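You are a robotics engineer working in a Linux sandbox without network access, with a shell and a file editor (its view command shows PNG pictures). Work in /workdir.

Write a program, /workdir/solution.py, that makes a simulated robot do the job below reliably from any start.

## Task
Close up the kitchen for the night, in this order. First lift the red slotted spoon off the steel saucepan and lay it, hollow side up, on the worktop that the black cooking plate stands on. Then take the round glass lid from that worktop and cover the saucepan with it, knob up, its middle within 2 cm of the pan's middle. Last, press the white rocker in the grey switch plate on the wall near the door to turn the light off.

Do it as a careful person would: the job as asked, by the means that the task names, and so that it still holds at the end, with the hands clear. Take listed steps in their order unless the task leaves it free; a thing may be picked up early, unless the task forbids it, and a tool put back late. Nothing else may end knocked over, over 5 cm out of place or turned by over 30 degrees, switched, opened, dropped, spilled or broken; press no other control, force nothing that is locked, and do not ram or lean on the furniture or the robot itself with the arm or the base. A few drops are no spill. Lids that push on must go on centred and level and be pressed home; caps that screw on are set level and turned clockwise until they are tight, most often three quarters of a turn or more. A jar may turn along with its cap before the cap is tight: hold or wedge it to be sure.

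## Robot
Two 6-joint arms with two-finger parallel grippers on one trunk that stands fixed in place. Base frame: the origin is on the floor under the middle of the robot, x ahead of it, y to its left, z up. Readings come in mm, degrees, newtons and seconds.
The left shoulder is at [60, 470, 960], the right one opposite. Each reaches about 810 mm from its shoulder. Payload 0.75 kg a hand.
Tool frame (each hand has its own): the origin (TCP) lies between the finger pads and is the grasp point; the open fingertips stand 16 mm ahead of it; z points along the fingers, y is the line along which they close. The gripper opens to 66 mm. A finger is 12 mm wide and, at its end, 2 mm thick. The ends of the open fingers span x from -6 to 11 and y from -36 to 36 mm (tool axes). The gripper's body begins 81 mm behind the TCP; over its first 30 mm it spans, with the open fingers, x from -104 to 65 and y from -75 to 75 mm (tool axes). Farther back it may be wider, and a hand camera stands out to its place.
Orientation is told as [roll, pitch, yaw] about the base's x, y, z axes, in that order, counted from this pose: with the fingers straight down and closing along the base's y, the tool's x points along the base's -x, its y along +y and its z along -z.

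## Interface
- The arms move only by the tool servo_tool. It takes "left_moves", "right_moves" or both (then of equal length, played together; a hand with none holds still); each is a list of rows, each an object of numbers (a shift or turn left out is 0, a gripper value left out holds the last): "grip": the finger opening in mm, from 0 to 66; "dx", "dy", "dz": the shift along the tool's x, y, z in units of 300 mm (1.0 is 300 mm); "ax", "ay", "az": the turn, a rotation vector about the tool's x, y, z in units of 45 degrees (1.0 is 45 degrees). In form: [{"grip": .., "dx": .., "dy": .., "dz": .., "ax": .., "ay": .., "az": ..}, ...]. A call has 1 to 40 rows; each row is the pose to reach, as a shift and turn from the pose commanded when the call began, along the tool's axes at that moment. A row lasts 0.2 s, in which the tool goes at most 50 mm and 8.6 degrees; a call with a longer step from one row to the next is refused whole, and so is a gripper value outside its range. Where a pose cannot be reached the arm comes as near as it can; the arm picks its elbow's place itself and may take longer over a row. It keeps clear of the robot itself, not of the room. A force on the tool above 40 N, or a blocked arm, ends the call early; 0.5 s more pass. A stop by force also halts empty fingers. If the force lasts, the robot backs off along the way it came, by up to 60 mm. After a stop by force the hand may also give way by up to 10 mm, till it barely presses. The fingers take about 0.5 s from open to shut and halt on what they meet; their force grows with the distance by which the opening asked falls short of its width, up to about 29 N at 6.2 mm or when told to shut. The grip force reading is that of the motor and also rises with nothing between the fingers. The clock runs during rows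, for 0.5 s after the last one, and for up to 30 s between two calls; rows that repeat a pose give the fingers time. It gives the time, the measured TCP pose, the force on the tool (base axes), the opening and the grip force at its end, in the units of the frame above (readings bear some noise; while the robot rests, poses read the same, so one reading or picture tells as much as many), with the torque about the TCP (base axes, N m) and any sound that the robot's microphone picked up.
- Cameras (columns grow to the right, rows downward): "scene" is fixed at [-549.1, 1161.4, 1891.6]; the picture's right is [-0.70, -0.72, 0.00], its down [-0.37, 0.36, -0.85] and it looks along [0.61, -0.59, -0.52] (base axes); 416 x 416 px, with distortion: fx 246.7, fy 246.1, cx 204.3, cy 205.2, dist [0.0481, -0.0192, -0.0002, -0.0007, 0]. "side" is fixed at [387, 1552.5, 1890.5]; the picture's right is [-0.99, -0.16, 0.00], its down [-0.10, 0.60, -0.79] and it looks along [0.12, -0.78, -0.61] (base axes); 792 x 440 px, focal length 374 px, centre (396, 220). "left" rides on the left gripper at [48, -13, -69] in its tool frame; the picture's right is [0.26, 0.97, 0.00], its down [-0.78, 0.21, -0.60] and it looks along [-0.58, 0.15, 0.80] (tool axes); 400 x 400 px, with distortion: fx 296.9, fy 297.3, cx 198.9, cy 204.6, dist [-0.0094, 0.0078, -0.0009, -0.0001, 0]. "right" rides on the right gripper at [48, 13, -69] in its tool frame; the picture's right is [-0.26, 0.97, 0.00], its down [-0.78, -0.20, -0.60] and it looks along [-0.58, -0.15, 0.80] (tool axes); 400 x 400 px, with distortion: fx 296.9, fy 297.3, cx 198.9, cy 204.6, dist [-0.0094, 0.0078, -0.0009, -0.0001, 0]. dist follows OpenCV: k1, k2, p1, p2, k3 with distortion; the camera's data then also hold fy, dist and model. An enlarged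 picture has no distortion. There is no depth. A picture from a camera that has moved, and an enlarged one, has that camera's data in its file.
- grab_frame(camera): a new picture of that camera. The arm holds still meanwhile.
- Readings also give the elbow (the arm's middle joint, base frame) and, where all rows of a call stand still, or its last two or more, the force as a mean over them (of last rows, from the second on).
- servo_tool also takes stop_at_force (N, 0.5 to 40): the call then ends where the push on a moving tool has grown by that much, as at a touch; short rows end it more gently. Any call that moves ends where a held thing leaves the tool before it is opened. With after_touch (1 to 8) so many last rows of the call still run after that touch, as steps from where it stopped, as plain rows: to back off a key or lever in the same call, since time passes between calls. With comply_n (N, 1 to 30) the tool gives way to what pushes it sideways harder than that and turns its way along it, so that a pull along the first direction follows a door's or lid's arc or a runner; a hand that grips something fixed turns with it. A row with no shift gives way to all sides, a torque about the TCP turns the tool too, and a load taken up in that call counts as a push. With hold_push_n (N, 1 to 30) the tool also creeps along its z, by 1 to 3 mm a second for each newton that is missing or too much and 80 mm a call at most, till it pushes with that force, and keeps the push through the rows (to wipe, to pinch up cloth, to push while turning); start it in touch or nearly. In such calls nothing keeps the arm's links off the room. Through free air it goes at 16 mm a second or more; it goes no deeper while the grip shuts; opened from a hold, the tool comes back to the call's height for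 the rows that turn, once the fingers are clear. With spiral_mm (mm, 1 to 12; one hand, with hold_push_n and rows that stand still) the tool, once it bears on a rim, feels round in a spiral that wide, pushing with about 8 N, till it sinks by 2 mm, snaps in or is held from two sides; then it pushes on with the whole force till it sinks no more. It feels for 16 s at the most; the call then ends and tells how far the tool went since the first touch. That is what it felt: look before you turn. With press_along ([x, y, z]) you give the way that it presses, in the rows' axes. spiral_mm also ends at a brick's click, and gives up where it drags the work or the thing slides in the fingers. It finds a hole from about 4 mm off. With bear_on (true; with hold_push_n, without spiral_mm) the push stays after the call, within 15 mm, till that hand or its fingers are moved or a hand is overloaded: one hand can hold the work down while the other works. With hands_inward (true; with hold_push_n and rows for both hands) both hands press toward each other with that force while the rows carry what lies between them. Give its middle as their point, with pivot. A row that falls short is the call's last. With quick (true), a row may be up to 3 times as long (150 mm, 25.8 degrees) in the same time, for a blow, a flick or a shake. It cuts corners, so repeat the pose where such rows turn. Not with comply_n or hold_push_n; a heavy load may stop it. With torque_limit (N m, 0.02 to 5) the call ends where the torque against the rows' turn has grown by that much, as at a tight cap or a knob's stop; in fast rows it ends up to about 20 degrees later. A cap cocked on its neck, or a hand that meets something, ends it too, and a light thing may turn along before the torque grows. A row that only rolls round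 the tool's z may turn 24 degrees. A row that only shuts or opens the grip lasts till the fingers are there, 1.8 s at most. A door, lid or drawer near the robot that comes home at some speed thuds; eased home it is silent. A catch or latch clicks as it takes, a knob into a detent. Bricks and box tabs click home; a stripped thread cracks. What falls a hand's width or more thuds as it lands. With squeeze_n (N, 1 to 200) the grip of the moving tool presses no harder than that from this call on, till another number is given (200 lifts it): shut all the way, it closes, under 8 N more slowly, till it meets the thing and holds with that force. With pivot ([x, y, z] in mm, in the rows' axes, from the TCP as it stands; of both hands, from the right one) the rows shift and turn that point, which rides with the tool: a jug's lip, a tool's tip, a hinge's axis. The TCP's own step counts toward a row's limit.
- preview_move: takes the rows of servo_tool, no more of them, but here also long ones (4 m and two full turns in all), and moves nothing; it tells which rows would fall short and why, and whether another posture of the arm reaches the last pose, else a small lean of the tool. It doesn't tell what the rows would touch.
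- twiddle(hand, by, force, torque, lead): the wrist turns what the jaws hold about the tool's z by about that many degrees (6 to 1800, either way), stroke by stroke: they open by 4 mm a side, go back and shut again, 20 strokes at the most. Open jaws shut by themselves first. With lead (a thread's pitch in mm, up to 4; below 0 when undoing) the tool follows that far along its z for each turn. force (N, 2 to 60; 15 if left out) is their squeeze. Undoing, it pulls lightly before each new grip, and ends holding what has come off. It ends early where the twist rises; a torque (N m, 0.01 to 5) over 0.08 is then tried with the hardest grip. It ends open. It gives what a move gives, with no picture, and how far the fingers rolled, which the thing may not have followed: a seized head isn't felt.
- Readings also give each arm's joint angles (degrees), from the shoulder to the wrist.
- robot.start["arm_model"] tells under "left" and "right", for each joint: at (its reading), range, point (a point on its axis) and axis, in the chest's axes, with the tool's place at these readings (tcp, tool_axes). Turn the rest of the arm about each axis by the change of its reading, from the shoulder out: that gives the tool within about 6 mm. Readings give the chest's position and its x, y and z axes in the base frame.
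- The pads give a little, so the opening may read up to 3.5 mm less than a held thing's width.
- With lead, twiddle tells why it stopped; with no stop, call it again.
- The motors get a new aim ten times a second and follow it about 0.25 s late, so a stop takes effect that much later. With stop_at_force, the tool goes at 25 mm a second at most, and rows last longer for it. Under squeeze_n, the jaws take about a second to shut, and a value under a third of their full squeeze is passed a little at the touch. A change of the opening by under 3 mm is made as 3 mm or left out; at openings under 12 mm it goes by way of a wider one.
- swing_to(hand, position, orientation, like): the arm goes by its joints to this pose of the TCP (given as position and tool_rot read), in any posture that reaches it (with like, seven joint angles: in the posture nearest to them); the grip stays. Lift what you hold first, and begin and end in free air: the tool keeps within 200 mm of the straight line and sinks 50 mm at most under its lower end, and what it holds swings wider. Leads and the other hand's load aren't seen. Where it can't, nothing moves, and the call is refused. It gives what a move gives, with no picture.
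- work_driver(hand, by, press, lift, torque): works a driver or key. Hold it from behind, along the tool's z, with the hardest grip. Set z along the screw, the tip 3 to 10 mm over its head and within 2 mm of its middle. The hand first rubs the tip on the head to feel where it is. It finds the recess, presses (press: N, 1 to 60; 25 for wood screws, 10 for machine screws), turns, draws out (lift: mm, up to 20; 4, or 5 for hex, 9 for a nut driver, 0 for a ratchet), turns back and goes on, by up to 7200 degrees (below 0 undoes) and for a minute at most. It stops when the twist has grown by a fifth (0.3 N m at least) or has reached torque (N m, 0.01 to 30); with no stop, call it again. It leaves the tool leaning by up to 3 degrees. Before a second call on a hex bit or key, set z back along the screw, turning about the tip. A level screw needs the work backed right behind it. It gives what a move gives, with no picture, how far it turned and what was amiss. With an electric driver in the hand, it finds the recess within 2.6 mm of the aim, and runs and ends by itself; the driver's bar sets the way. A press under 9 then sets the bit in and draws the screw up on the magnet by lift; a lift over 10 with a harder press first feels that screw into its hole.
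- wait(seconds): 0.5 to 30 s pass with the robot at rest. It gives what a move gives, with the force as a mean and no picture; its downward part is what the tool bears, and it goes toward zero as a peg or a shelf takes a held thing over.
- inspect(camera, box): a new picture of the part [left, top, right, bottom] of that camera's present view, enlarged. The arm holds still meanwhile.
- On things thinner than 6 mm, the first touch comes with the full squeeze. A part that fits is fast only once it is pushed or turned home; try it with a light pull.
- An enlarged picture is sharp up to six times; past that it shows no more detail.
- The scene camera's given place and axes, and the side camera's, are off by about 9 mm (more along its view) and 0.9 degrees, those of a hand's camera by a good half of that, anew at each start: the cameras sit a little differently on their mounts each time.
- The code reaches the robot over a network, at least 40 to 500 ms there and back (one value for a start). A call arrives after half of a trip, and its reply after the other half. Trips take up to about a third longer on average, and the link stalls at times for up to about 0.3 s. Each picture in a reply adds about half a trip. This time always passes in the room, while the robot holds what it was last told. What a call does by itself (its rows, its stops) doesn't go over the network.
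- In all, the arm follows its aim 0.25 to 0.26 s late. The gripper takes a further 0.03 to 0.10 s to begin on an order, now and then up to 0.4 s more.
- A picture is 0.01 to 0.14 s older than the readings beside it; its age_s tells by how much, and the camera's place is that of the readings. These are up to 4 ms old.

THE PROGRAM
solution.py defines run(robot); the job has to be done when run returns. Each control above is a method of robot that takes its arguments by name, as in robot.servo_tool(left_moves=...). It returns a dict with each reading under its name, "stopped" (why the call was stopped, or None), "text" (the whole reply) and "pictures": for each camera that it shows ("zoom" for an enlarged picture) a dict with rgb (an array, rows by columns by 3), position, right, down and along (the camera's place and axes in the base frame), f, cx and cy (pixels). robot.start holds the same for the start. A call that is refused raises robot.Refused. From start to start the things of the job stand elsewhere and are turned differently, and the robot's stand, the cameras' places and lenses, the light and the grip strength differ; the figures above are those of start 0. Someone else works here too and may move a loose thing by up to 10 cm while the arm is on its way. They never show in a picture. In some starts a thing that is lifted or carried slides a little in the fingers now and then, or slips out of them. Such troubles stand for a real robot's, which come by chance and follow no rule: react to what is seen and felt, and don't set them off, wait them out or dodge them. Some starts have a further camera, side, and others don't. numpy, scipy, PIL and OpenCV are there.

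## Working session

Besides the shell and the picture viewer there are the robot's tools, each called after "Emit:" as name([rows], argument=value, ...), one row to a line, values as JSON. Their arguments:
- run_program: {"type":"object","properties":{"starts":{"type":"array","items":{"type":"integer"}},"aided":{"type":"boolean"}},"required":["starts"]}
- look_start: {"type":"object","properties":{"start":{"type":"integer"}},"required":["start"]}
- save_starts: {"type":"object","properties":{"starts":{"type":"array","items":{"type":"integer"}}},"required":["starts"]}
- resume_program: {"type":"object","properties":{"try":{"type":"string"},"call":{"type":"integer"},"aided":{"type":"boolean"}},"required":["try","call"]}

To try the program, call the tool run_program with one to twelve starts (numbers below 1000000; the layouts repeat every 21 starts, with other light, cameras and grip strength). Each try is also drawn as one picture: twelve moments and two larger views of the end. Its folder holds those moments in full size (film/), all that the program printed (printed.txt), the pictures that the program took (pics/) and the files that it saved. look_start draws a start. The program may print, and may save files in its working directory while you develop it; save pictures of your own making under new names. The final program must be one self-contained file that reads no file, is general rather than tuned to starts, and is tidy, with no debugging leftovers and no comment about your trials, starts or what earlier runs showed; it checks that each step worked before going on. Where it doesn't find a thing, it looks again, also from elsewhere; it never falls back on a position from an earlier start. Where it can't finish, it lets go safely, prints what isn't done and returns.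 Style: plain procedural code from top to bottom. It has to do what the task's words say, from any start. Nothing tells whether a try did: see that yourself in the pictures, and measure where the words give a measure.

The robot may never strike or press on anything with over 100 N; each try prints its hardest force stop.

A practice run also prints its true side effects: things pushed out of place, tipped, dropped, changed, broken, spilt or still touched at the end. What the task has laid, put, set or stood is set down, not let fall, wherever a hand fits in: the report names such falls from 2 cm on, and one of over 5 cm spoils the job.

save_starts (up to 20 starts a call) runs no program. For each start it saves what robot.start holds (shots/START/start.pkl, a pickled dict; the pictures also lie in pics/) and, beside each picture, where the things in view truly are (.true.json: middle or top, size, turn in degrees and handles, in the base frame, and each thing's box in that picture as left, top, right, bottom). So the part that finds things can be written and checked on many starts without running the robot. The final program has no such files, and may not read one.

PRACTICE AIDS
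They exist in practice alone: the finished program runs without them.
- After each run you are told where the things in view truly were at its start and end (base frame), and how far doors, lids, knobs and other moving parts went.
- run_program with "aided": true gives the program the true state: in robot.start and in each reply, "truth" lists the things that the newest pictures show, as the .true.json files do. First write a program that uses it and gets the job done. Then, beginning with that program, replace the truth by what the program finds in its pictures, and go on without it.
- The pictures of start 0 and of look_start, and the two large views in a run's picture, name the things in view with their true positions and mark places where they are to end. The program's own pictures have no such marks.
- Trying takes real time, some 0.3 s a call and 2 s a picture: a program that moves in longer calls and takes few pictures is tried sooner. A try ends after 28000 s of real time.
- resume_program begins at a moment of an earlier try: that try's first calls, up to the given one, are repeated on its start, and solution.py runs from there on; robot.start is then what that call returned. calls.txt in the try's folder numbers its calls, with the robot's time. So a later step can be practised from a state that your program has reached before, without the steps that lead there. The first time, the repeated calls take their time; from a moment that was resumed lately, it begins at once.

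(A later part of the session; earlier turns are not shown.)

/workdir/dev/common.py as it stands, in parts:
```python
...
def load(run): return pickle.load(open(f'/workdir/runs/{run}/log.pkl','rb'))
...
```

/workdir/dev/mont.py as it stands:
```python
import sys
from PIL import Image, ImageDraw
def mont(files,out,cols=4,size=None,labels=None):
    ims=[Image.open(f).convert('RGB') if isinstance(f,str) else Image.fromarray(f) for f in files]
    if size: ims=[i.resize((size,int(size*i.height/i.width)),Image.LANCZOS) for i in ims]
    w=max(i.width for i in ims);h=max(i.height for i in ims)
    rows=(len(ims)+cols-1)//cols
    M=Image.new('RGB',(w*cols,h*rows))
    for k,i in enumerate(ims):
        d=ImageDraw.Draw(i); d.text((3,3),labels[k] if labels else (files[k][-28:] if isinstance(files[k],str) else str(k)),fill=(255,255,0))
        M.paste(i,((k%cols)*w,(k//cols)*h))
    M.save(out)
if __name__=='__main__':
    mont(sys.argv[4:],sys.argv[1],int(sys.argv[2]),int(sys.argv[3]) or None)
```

```bash
cd /workdir; cat > dev/t3.py <<'E'
from common import *
log=load('005_start2')
Z=[list(r['pictures'].values())[0]['rgb'] for r in log if r['tag']=='zoom']
mont(Z,'/tmp/a.png',3,540)
Z=[np.clip(255*(list(r['pictures'].values())[0]['rgb']/255.)**.55,0,255).astype(np.uint8) for r in log if r['tag']=='fingers']
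mont(Z,'/tmp/b.png',3,540); print([r['width'] for r in log if r['tag']=='fingers'])
for r in [r for r in log if r['tag']=='go'][:36]:
    print('move',(r['cmd']-r['cmd0'])[[0,1,3,4,5,6]],'dq',(r['q']-r['before'])[[0,1,3,4,5,6]],'lag',(r['q']-r['cmd'])[[0,1,3,4,5,6]])
E
python3 dev/t3.py
```

```text
[66.1, 49.9, 35.1, 20.0, 8.1, 66.1]
move [ 0.75 -2.01  1.98 -1.25 -2.26  1.39] dq [ 0.83  0.08  2.38 -1.72 -2.75  1.87] lag [-0.04  2.4   0.03 -0.47  0.36  0.33]
move [-0.4  0.  -0.9  0.8  0.  -0.6] dq [-0.1 -0.1 -0.2  0.7 -0.1 -0.4] lag [ 0.26  2.3   0.73 -0.57  0.26  0.53]
move [0.  0.  0.  0.  0.7 0. ] dq [-0.1  0.   0.   0.6  0.5 -0.4] lag [0.16 2.3  0.73 0.03 0.06 0.13]
move [-4.12 -0.66 -6.45  5.38  7.25 -7.  ] dq [-4.  -0.6 -6.1  5.1  6.9 -7. ] lag [ 0.27  2.36  1.09 -0.24 -0.29  0.13]
move [ 0.   0.   0.  -0.8  0.   0.6] dq [-0.2  0.  -0.2 -0.1  0.2  0.2] lag [ 0.07  2.36  0.89  0.46 -0.09 -0.27]
move [ 0.4  0.   0.   0.  -0.7  0. ] dq [ 0.2  -0.03 -0.07 -0.66 -0.24  0.34] lag [-0.12  2.33  0.81 -0.21  0.37  0.06]
move [ 2.65  4.93  1.32 -3.25 -3.63  4.25] dq [ 2.5   2.93  0.17 -3.24 -3.16  4.26] lag [-0.27  0.33 -0.34 -0.19  0.85  0.07]
move [ 0.   -1.85  0.    0.8   0.   -0.6 ] dq [ 0.17  0.1   0.09  0.63 -0.14 -0.39] lag [-0.1   2.28 -0.25 -0.36  0.71  0.28]
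move [-0.4  0.   0.   0.   0.   0. ] dq [-0.26 -0.03  0.05  0.64 -0.12 -0.55] lag [ 0.04  2.25 -0.2   0.28  0.6  -0.27]
move [ 1.24 -0.59  3.48 -1.96 -2.9   2.11] dq [ 0.89 -0.27  3.56 -1.67 -3.05  1.74] lag [-0.32  2.57 -0.12  0.57  0.45 -0.63]
move [ 0.  0.  0.  0.  0. -0.] dq [ 0.1 -0.1  0.1 -0.1 -0.1  0.1] lag [-0.22  2.47 -0.02  0.47  0.35 -0.53]
move [0. 0. 0. 0. 0. 0.] dq [0.  0.  0.1 0.  0.  0. ] lag [-0.22  2.47  0.08  0.47  0.35 -0.53]
move [ 4.14 -3.7   0.29 -5.67  4.31  7.37] dq [ 4.1  -3.61  0.33 -5.75  4.03  7.3 ] lag [-0.26  2.55  0.12  0.39  0.07 -0.6 ]
move [ 0.   0.  -0.9  0.  -0.7  0. ] dq [ 0.09 -0.08 -0.55 -0.44 -0.11  0.49] lag [-0.17  2.47  0.48 -0.05  0.67 -0.11]
move [ 0.   0.   0.9  0.8  0.  -0.6] dq [ 0.08 -0.18  0.4   0.88 -0.35 -0.48] lag [-0.09  2.29 -0.02  0.03  0.32  0.01]
move [ -7.7    4.84  -2.72  10.11  -1.24 -13.13] dq [ -7.47   2.88  -1.99   9.91  -0.97 -13.01] lag [ 0.14  0.32  0.71 -0.17  0.59  0.13]
move [ 0.   -1.85  0.9  -0.8   0.    0.6 ] dq [ 0.   0.   0.  -0.8  0.   0.6] lag [ 0.14  2.17 -0.19 -0.17  0.59  0.13]
move [ 0.   0.   0.   0.8  0.  -0.6] dq [ 0.01 -0.    0.12  0.44 -0.16 -0.15] lag [ 0.15  2.17 -0.07 -0.53  0.43  0.57]
move [ 3.55 -1.33  4.42 -5.23 -3.22  6.34] dq [ 3.19 -1.    4.28 -4.64 -3.04  5.45] lag [-0.21  2.5  -0.21  0.06  0.61 -0.32]
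move [0.  0.  0.  0.8 0.  0. ] dq [ 0.1 -0.1  0.2  0.4 -0.1  0.2] lag [-0.11  2.4  -0.01 -0.34  0.51 -0.12]
move [-0.4  0.  -0.9  0.   0.  -0.6] dq [ 0.   0.   0.   0.3  0.  -0.3] lag [ 0.29  2.4   0.89 -0.04  0.51  0.18]
move [-2.28 -0.77 -2.79  3.17  4.32 -4.11] dq [-2.39 -0.78 -2.61  3.11  3.68 -4.28] lag [ 0.19  2.39  1.06 -0.1  -0.13  0.01]
move [ 0.   0.   0.  -0.8 -0.7  0.6] dq [-0.01 -0.11 -0.08 -0.93 -0.03  0.63] lag [ 0.17  2.28  0.98 -0.23  0.54  0.04]
move [ 0.   0.   0.   0.8  0.  -0.6] dq [-0.01 -0.02 -0.19  0.78 -0.02 -0.21] lag [ 0.16  2.26  0.79 -0.25  0.52  0.42]
move [ 3.86  0.09 -4.83 -5.46  5.38  6.66] dq [ 3.51  0.02 -4.4  -5.23  4.56  6.18] lag [-0.18  2.19  1.21 -0.02 -0.3  -0.05]
move [ 0.   0.   0.   0.8  0.  -0.6] dq [ 0.09 -0.01 -0.5   0.4   0.56 -0.24] lag [-0.09  2.18  0.71 -0.41  0.26  0.31]
move [-0.4  0.   0.9  0.  -0.7  0. ] dq [-0.11 -0.04  0.3   0.5  -0.66 -0.3 ] lag [0.19 2.13 0.11 0.09 0.29 0.01]
move [-0.9   3.93  3.02  1.09 -5.12 -1.42] dq [-1.09  2.06  2.8   1.01 -4.71 -1.5 ] lag [ 0.    0.26 -0.11  0.02  0.7  -0.08]
move [ 0.4  -1.85  0.   -0.8   0.    0.6 ] dq [ 0.2   0.07  0.08 -0.72 -0.25  0.5 ] lag [-0.2   2.17 -0.03  0.1   0.45 -0.17]
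move [ 0.   0.   0.   0.8  0.  -0.6] dq [ 0.1  -0.09  0.07  0.19 -0.08 -0.18] lag [-0.1   2.09  0.04 -0.51  0.37  0.25]
move [ 1.13 -0.08  5.68 -2.73 -5.58  3.05] dq [ 1.01  0.01  5.33 -1.63 -5.34  1.92] lag [-0.21  2.17 -0.31  0.59  0.61 -0.89]
move [0. 0. 0. 0. 0. 0.] dq [ 0.07  0.01  0.14 -0.18 -0.13  0.39] lag [-0.15  2.18 -0.17  0.41  0.48 -0.5 ]
move [0. 0. 0. 0. 0. 0.] dq [ 0.01 -0.01  0.07 -0.02 -0.01  0.02] lag [-0.14  2.17 -0.1   0.39  0.47 -0.47]
move [-1.08  2.62 -4.43  2.02  3.44 -2.15] dq [-0.88  0.61 -3.2   1.9   2.74 -2.01] lag [ 0.07  0.15  1.12  0.27 -0.24 -0.34]
move [ 0.4  0.   0.  -0.8  0.   0.6] dq [ 0.09  0.17 -0.19 -0.53  0.07  0.35] lag [-0.25  0.32  0.94  0.53 -0.16 -0.59]
move [ 0.   -1.85  0.    0.   -0.7   0.  ] dq [ 0.19 -0.   -0.25 -0.74 -0.24  0.63] lag [-0.06  2.17  0.68 -0.21  0.29  0.04]
```

View /tmp/a.png

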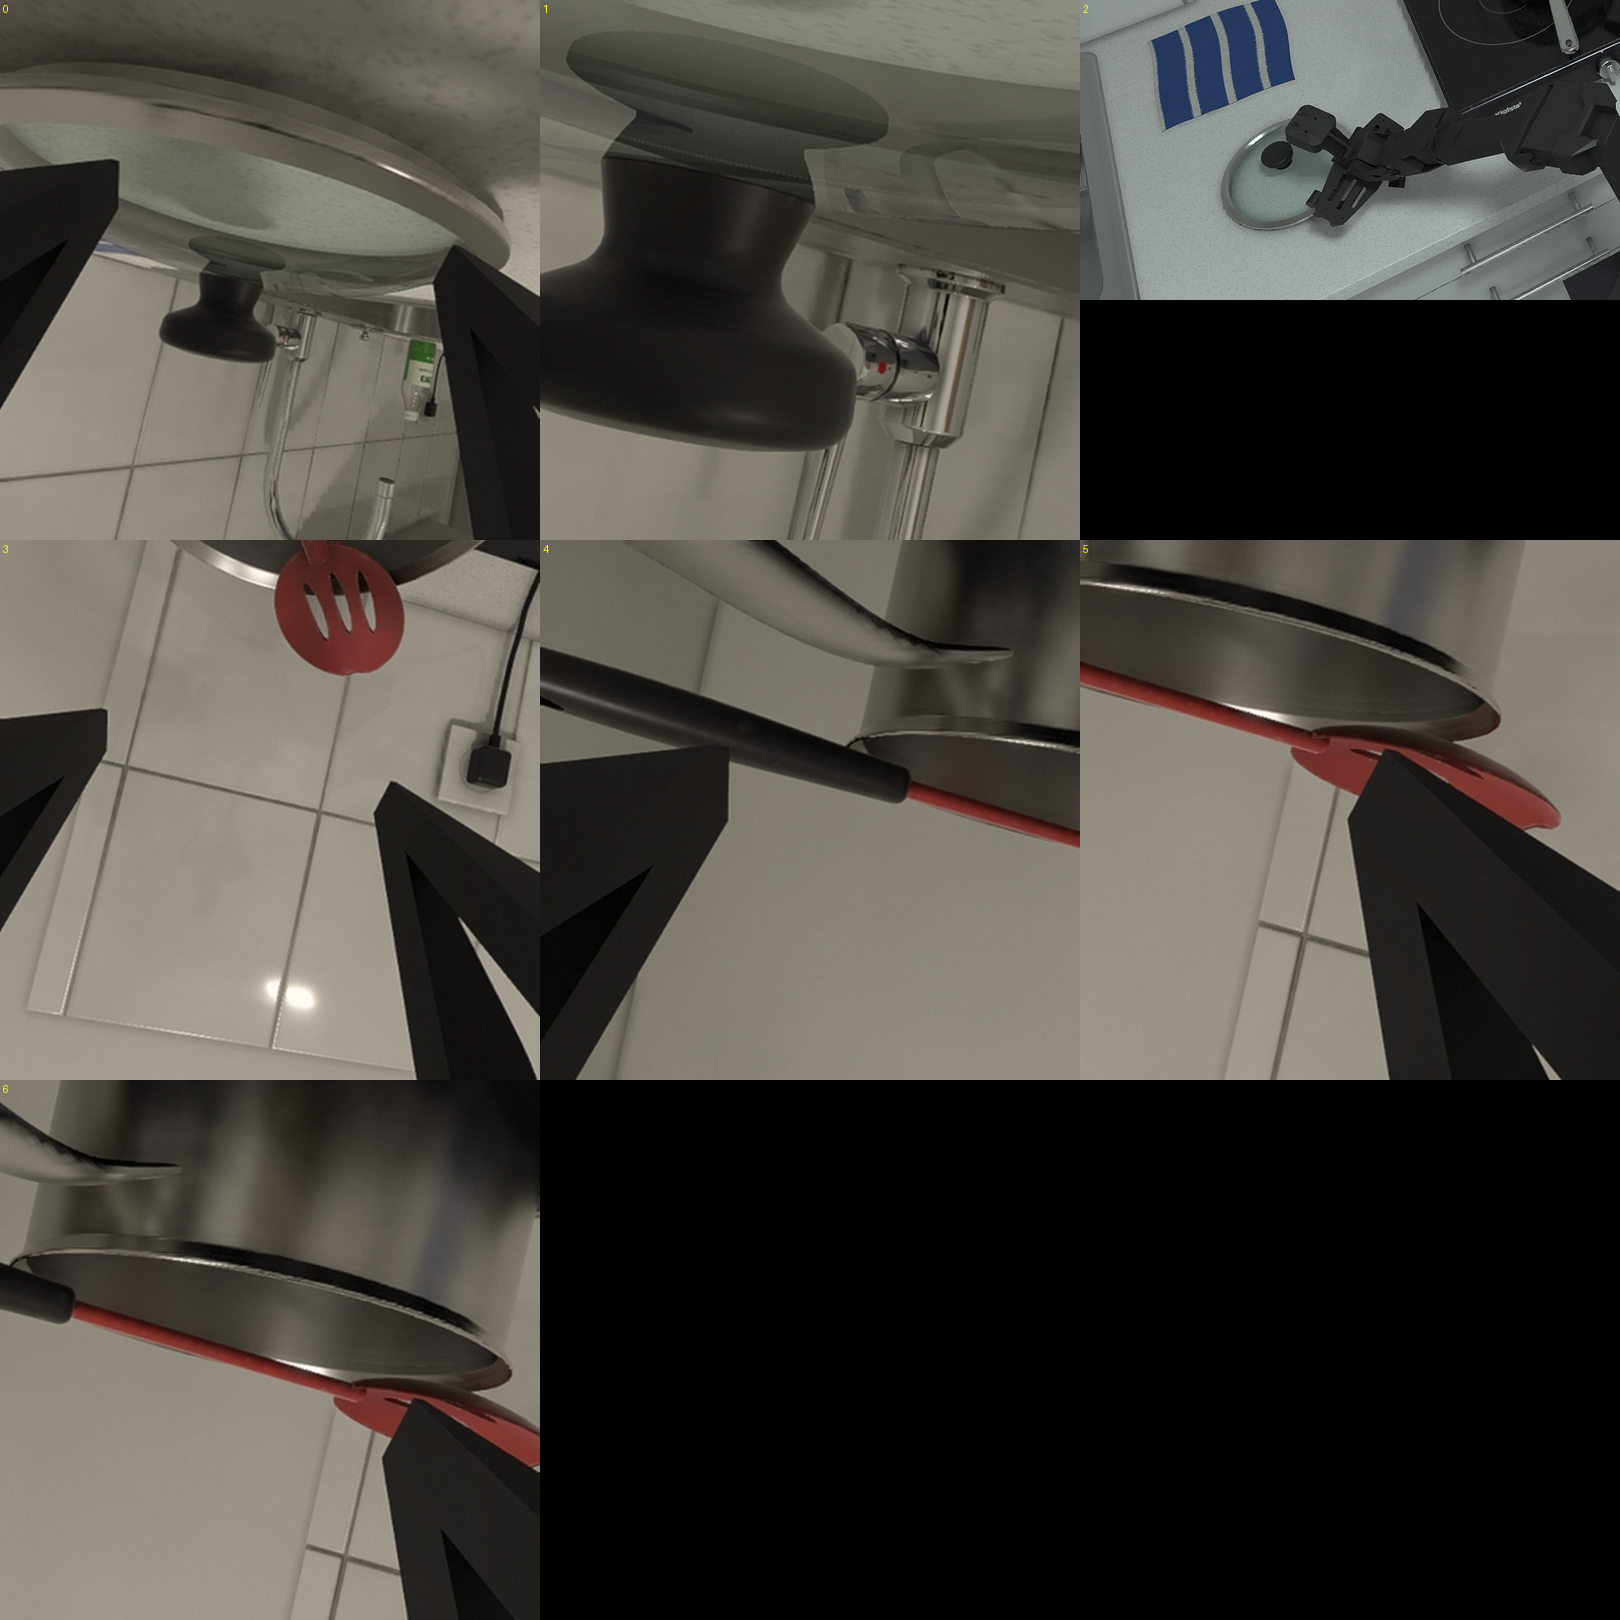

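View /tmp/b.png

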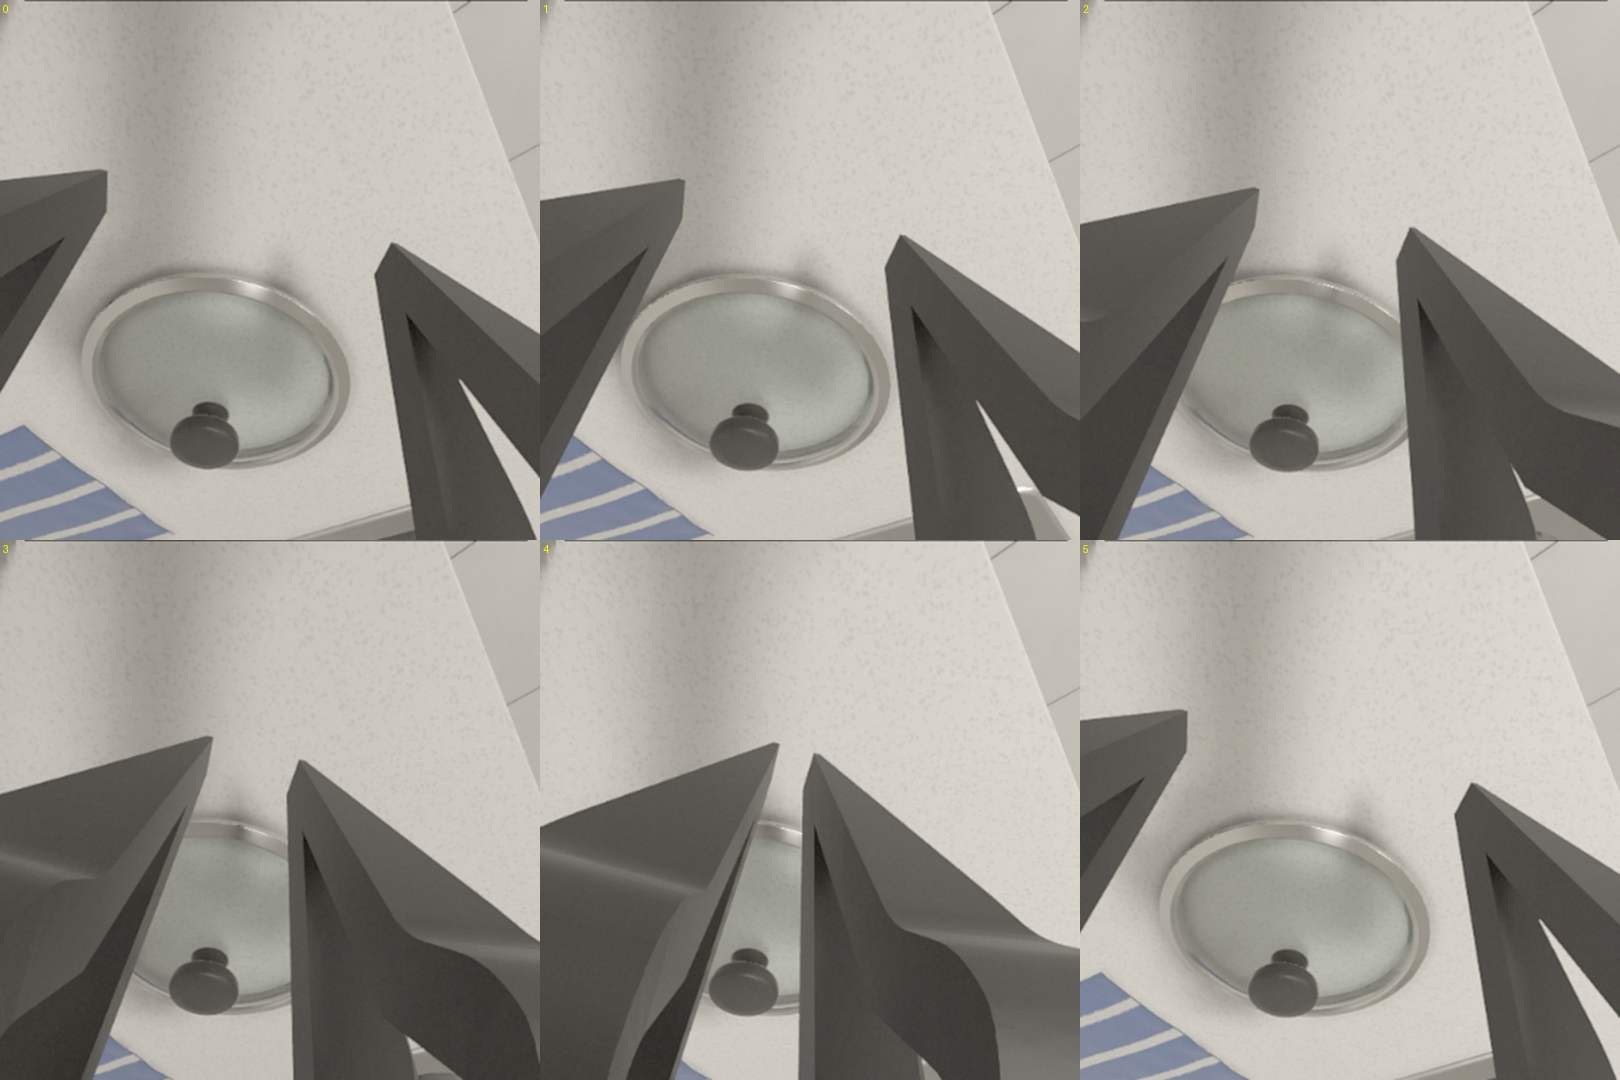

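```bash
cd /workdir; ls; ls dev runs; cat dev/kin.py dev/util.py dev/e2.py
```

```text
dev
pics
runs
shots
solution.py
start0
dev:
ba.pkl
ba.py
ba2.py
common.py
dims.pkl
e1.py
e2.py
errfit.py
kin.py
mont.py
summ.py
t1.py
t2.py
t3.py
util.py

runs:
003_start0
004_start0
004_start2
004_start23
004_start44
005_start2
import numpy as np
from scipy.spatial.transform import Rotation
DOWN = np.diag([-1.0, 1.0, -1.0])
HAND = np.array([[0.0, 0, 1], [0, 1, 0], [-1, 0, 0]])
def turn(axis, deg):
    v = np.zeros(3); v['xyz'.index(axis)] = deg
    return Rotation.from_rotvec(v, degrees=True).as_matrix()
def rot_of(rpy): return Rotation.from_euler('xyz', rpy, degrees=True).as_matrix() @ DOWN
def rpy_of(R): return Rotation.from_matrix(R @ DOWN).as_euler('xyz', degrees=True)
def make_arm(start, side):
    m = start['arm_model'][side]; P = np.array(m['point']); at = np.array(m['at'])
    up = P[3]-P[1]; fore = P[5]-P[3]
    return dict(side=side, sign=m['axis'][0][2], shoulder=P[1]+np.array(start['chest position']),
        upper=np.linalg.norm(up), fore=np.linalg.norm(fore), hand=np.linalg.norm(np.array(m['tcp'])-P[5]),
        lean=np.degrees(np.arctan2(up[0], up[2]))-at[1], bend=np.degrees(np.arctan2(-fore[2], fore[0]))-at[1]-at[3],
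        range=np.array(m['range']))
def fk(arm, q):
    s = arm['sign']; A = turn('z', s*q[0])
    elbow = arm['shoulder'] + arm['upper']*(A @ turn('y', q[1]+arm['lean']))[:, 2]
    F = A @ turn('y', q[1]+q[3]+arm['bend'])
    wrist = elbow + arm['fore']*F[:, 0]
    R = F @ turn('x', s*q[4]) @ turn('y', q[5]) @ turn('x', s*q[6]) @ HAND
    return wrist + arm['hand']*R[:, 2], R, elbow, wrist
def wrap(a): return (a+180.0) % 360.0 - 180.0
def ik(arm, p, R, margin=3.0):
    s = arm['sign']; w = p - arm['hand']*R[:, 2] - arm['shoulder']
    d = np.linalg.norm(w); a, b = arm['upper'], arm['fore']; out = []
    if d > a+b-1: return out
    for back in (0, 1):
        az = wrap(np.degrees(np.arctan2(w[1], w[0])) + 180*back); r = np.hypot(w[0], w[1])*(1-2*back)
        lean = np.degrees(np.arctan2(r, w[2]) - np.arccos((a*a+d*d-b*b)/(2*a*d)))
        dip = np.degrees(np.arctan2(a*np.cos(np.radians(lean))-w[2], r-a*np.sin(np.radians(lean))))
        M = (turn('z', az) @ turn('y', dip)).T @ R @ HAND.T
        for f in (1, -1):
            q5 = f*np.degrees(np.arccos(np.clip(M[0, 0], -1, 1)))
            q4 = np.degrees(np.arctan2(f*M[1, 0], -f*M[2, 0])); q6 = np.degrees(np.arctan2(f*M[0, 1], f*M[0, 2]))
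            q1 = lean-arm['lean']
            q = np.array([s*az, q1, 0, wrap(dip-arm['bend']-q1), s*q4, q5, s*q6])
            ok = (q >= arm['range'][:, 0]+margin) & (q <= arm['range'][:, 1]-margin); ok[2] = True
            if ok.all(): out.append(q)
    return out
def tool_frame(az, tilt, roll):
    return turn('z', az) @ turn('y', -tilt) @ DOWN @ turn('z', roll)
import pickle, time
LOG=[]
def keep(tag,r,**kw):
    d={k:v for k,v in r.items() if k not in('text',)}; d.update(kw); d['tag']=tag; d['text']=r['text']; LOG.append(d); return r
def dump(): pickle.dump(LOG,open('log.pkl','wb'))
def truth(r): return {t['name']:t for t in r['truth']}
CAM={'left':np.array([48.,-13,-69]),'right':np.array([48.,13,-69])}
ALONG={'left':np.array([-.58,.15,.8]),'right':np.array([-.58,-.15,.8])}
BODY=np.array([[x,y,z] for x in(-104,65) for y in(-75,75) for z in(-81,-130)]+[[0,36,16],[0,-36,16],[60,0,-60]],float)
def project(pic,P):
    d=np.asarray(P,float)-pic['position']; z=d@pic['along']
    return np.stack([pic['cx']+pic['f']*(d@pic['right'])/z, pic['cy']+pic.get('fy',pic['f'])*(d@pic['down'])/z],-1)
def zoom_at(robot,cam,P,half):
    pic=robot.start['pictures'][cam]; u,v=project(pic,P); h=half*pic['f']/((np.array(P)-pic['position'])@pic['along'])
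    H,W=pic['rgb'].shape[:2]
    return robot.inspect(camera=cam,box=[int(max(0,u-h)),int(max(0,v-h)),int(min(W,u+h)),int(min(H,v+h))])
def swing(robot,arm,q):
    p,R,_,_=fk(arm,q)
    return robot.swing_to(hand=arm['side'],position=[float(v) for v in p],orientation=[float(v) for v in rpy_of(R)],like=[float(v) for v in q])
def take(arm,r):
    arm['q']=np.array(r[arm['side']+'_joint angles'])
    s=ik(arm,np.array(r[arm['side']+'_position']),rot_of(r[arm['side']+'_tool_rot']),-5)
    if s:
        q=min(s,key=lambda x:abs(x-arm['q']).max())
        if abs(q-arm['q']).max()<.15: arm['q']=(q+arm['q'])/2
def sw(robot,arm,q):
    r=keep('swing',swing(robot,arm,q),want=q); arm['cmd']=q.copy(); take(arm,r); return r
LAG=np.array([[.2,2.,0,.8,.4,.4,.3],[-.2,.15,0,-.1,-.4,-.3,-.3]])
def rows_for(arm,cmds,grip=None):
    p0,R0,_,_=fk(arm,arm['cmd']); rows=[]
    for c in cmds:
        p,R,_,_=fk(arm,c); d=R0.T@(p-p0)/300; a=Rotation.from_matrix(R0.T@R).as_rotvec(degrees=True)/45
        row=dict(zip(('dx','dy','dz','ax','ay','az'),map(float,np.r_[d,a])))
        if grip is not None: row['grip']=grip
        rows.append(row)
    return rows
def go(robot,arm,g,step=15,tag='go',**kw):
    q=arm['q']; p0,R0,_,_=fk(arm,q); p1,R1,_,_=fk(arm,g)
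    n=int(max(1,np.ceil(np.linalg.norm(p1-p0)/step),np.ceil(np.degrees(Rotation.from_matrix(R0.T@R1).magnitude())/3.5)))
    lag=np.where(g-q>.08,LAG[1],np.where(g-q<-.08,LAG[0],g-arm['cmd']))
    cmds=[q+(g-q)*(k+1)/n-lag for k in range(n)]
    before=q.copy(); c0=arm['cmd'].copy()
    r=robot.servo_tool(**{arm['side']+'_moves':rows_for(arm,cmds)},**kw); arm['cmd']=cmds[-1]; take(arm,r)
    keep(tag,r,want=g,cmd=arm['cmd'].copy(),q=arm['q'].copy(),before=before,cmd0=c0); return r
def near(arm,p,R):
    return min(ik(arm,np.array(p,float),R,1),key=lambda x:abs(x-arm['q']).max()+abs(x[4])*3)
def zoom(robot,arm,P,half):
    pic=robot.grab_frame(camera=arm['side'])['pictures'][arm['side']]; u,v=project(pic,P); h=half*pic['f']/((np.array(P)-pic['position'])@pic['along'])
    keep('zoom',robot.inspect(camera=arm['side'],box=[int(max(0,u-h)),int(max(0,v-h)),int(min(400,u+h)),int(min(400,v+h))]),q=arm['q'].copy())
def run(robot):
    s=robot.start; keep('start',s); T=truth(s); L=make_arm(s,'left'); take(L,s)
    a=np.radians(T['saucepan']['yaw']); pan=np.array(T['saucepan']['centre'])-83*np.array([np.cos(a),np.sin(a),0]); pan[2]=1064
    lid=np.array(T['saucepan lid']['handles'][0]); sp=np.array(T['slotted spoon']['centre'])
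    az=np.degrees(np.arctan2(lid[1]-470,lid[0]-60)); u=np.array([np.cos(np.radians(az)),np.sin(np.radians(az)),0])
    sw(robot,L,near(L,[400,470,1220],tool_frame(0,30,0)))
    sw(robot,L,near(L,lid-u*150+[0,0,250],tool_frame(az,30,0)))
    sw(robot,L,near(L,lid-u*170+[0,0,80],tool_frame(az,-5,0)))
    for g in (66,50,35,20,8,66):
        keep('grip',robot.servo_tool(left_moves=[{'grip':g}]*3)); keep('fingers',robot.grab_frame(camera='left'),width=LOG[-1]['left_gripper_width'])
        keep('fingerzoom',robot.inspect(camera='left',box=[40,60,360,380]),width=LOG[-2]['left_gripper_width'])
    sw(robot,L,near(L,lid-u*90+[0,0,5],tool_frame(az,50,0))); zoom(robot,L,lid-[0,0,25],100); zoom(robot,L,lid-[0,0,10],30)
    keep('zoom',zoom_at(robot,'side',lid-u*130+[0,0,50],200))
    rng=np.random.default_rng(0)
    for base,A in ((lid+[0,0,100],az),(pan+[-30,0,110],0)):
        sw(robot,L,near(L,np.array([60,470,1230])+450*np.array([np.cos(np.radians(A)),np.sin(np.radians(A)),0]),tool_frame(A,45,0)))
        sw(robot,L,near(L,base,tool_frame(A,50,0)))
        for k in range(12):
            p=base+rng.uniform(-1,1,3)*[20,30,35]*(1 if k%3 else .3); g=near(L,p,tool_frame(A,50,0)); out=[]
            for it in range(3):
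                go(robot,L,g); out.append(np.round(fk(L,L['q'])[0]-p,1))
            print(out,np.round(L['q']-g,2))
    zoom(robot,L,sp,170)
    sw(robot,L,near(L,[450,600,1230],tool_frame(20,30,0)))
    y=np.radians(T['slotted spoon']['yaw']); d=np.array([np.cos(y),np.sin(y),0]); n=np.array([-d[1],d[0],0])
    yaw=T['slotted spoon']['yaw']-90
    R=tool_frame(yaw+10,52,0)
    try:
        sw(robot,L,near(L,sp+n*170-d*60+[0,0,130],R))
        sw(robot,L,near(L,sp+n*170-d*60+[0,0,45],R)); zoom(robot,L,sp-d*80,90); zoom(robot,L,sp+d*80,90); zoom(robot,L,pan-[0,0,10],100)
    except Exception as e: print('no side view',e)
    dump()
```

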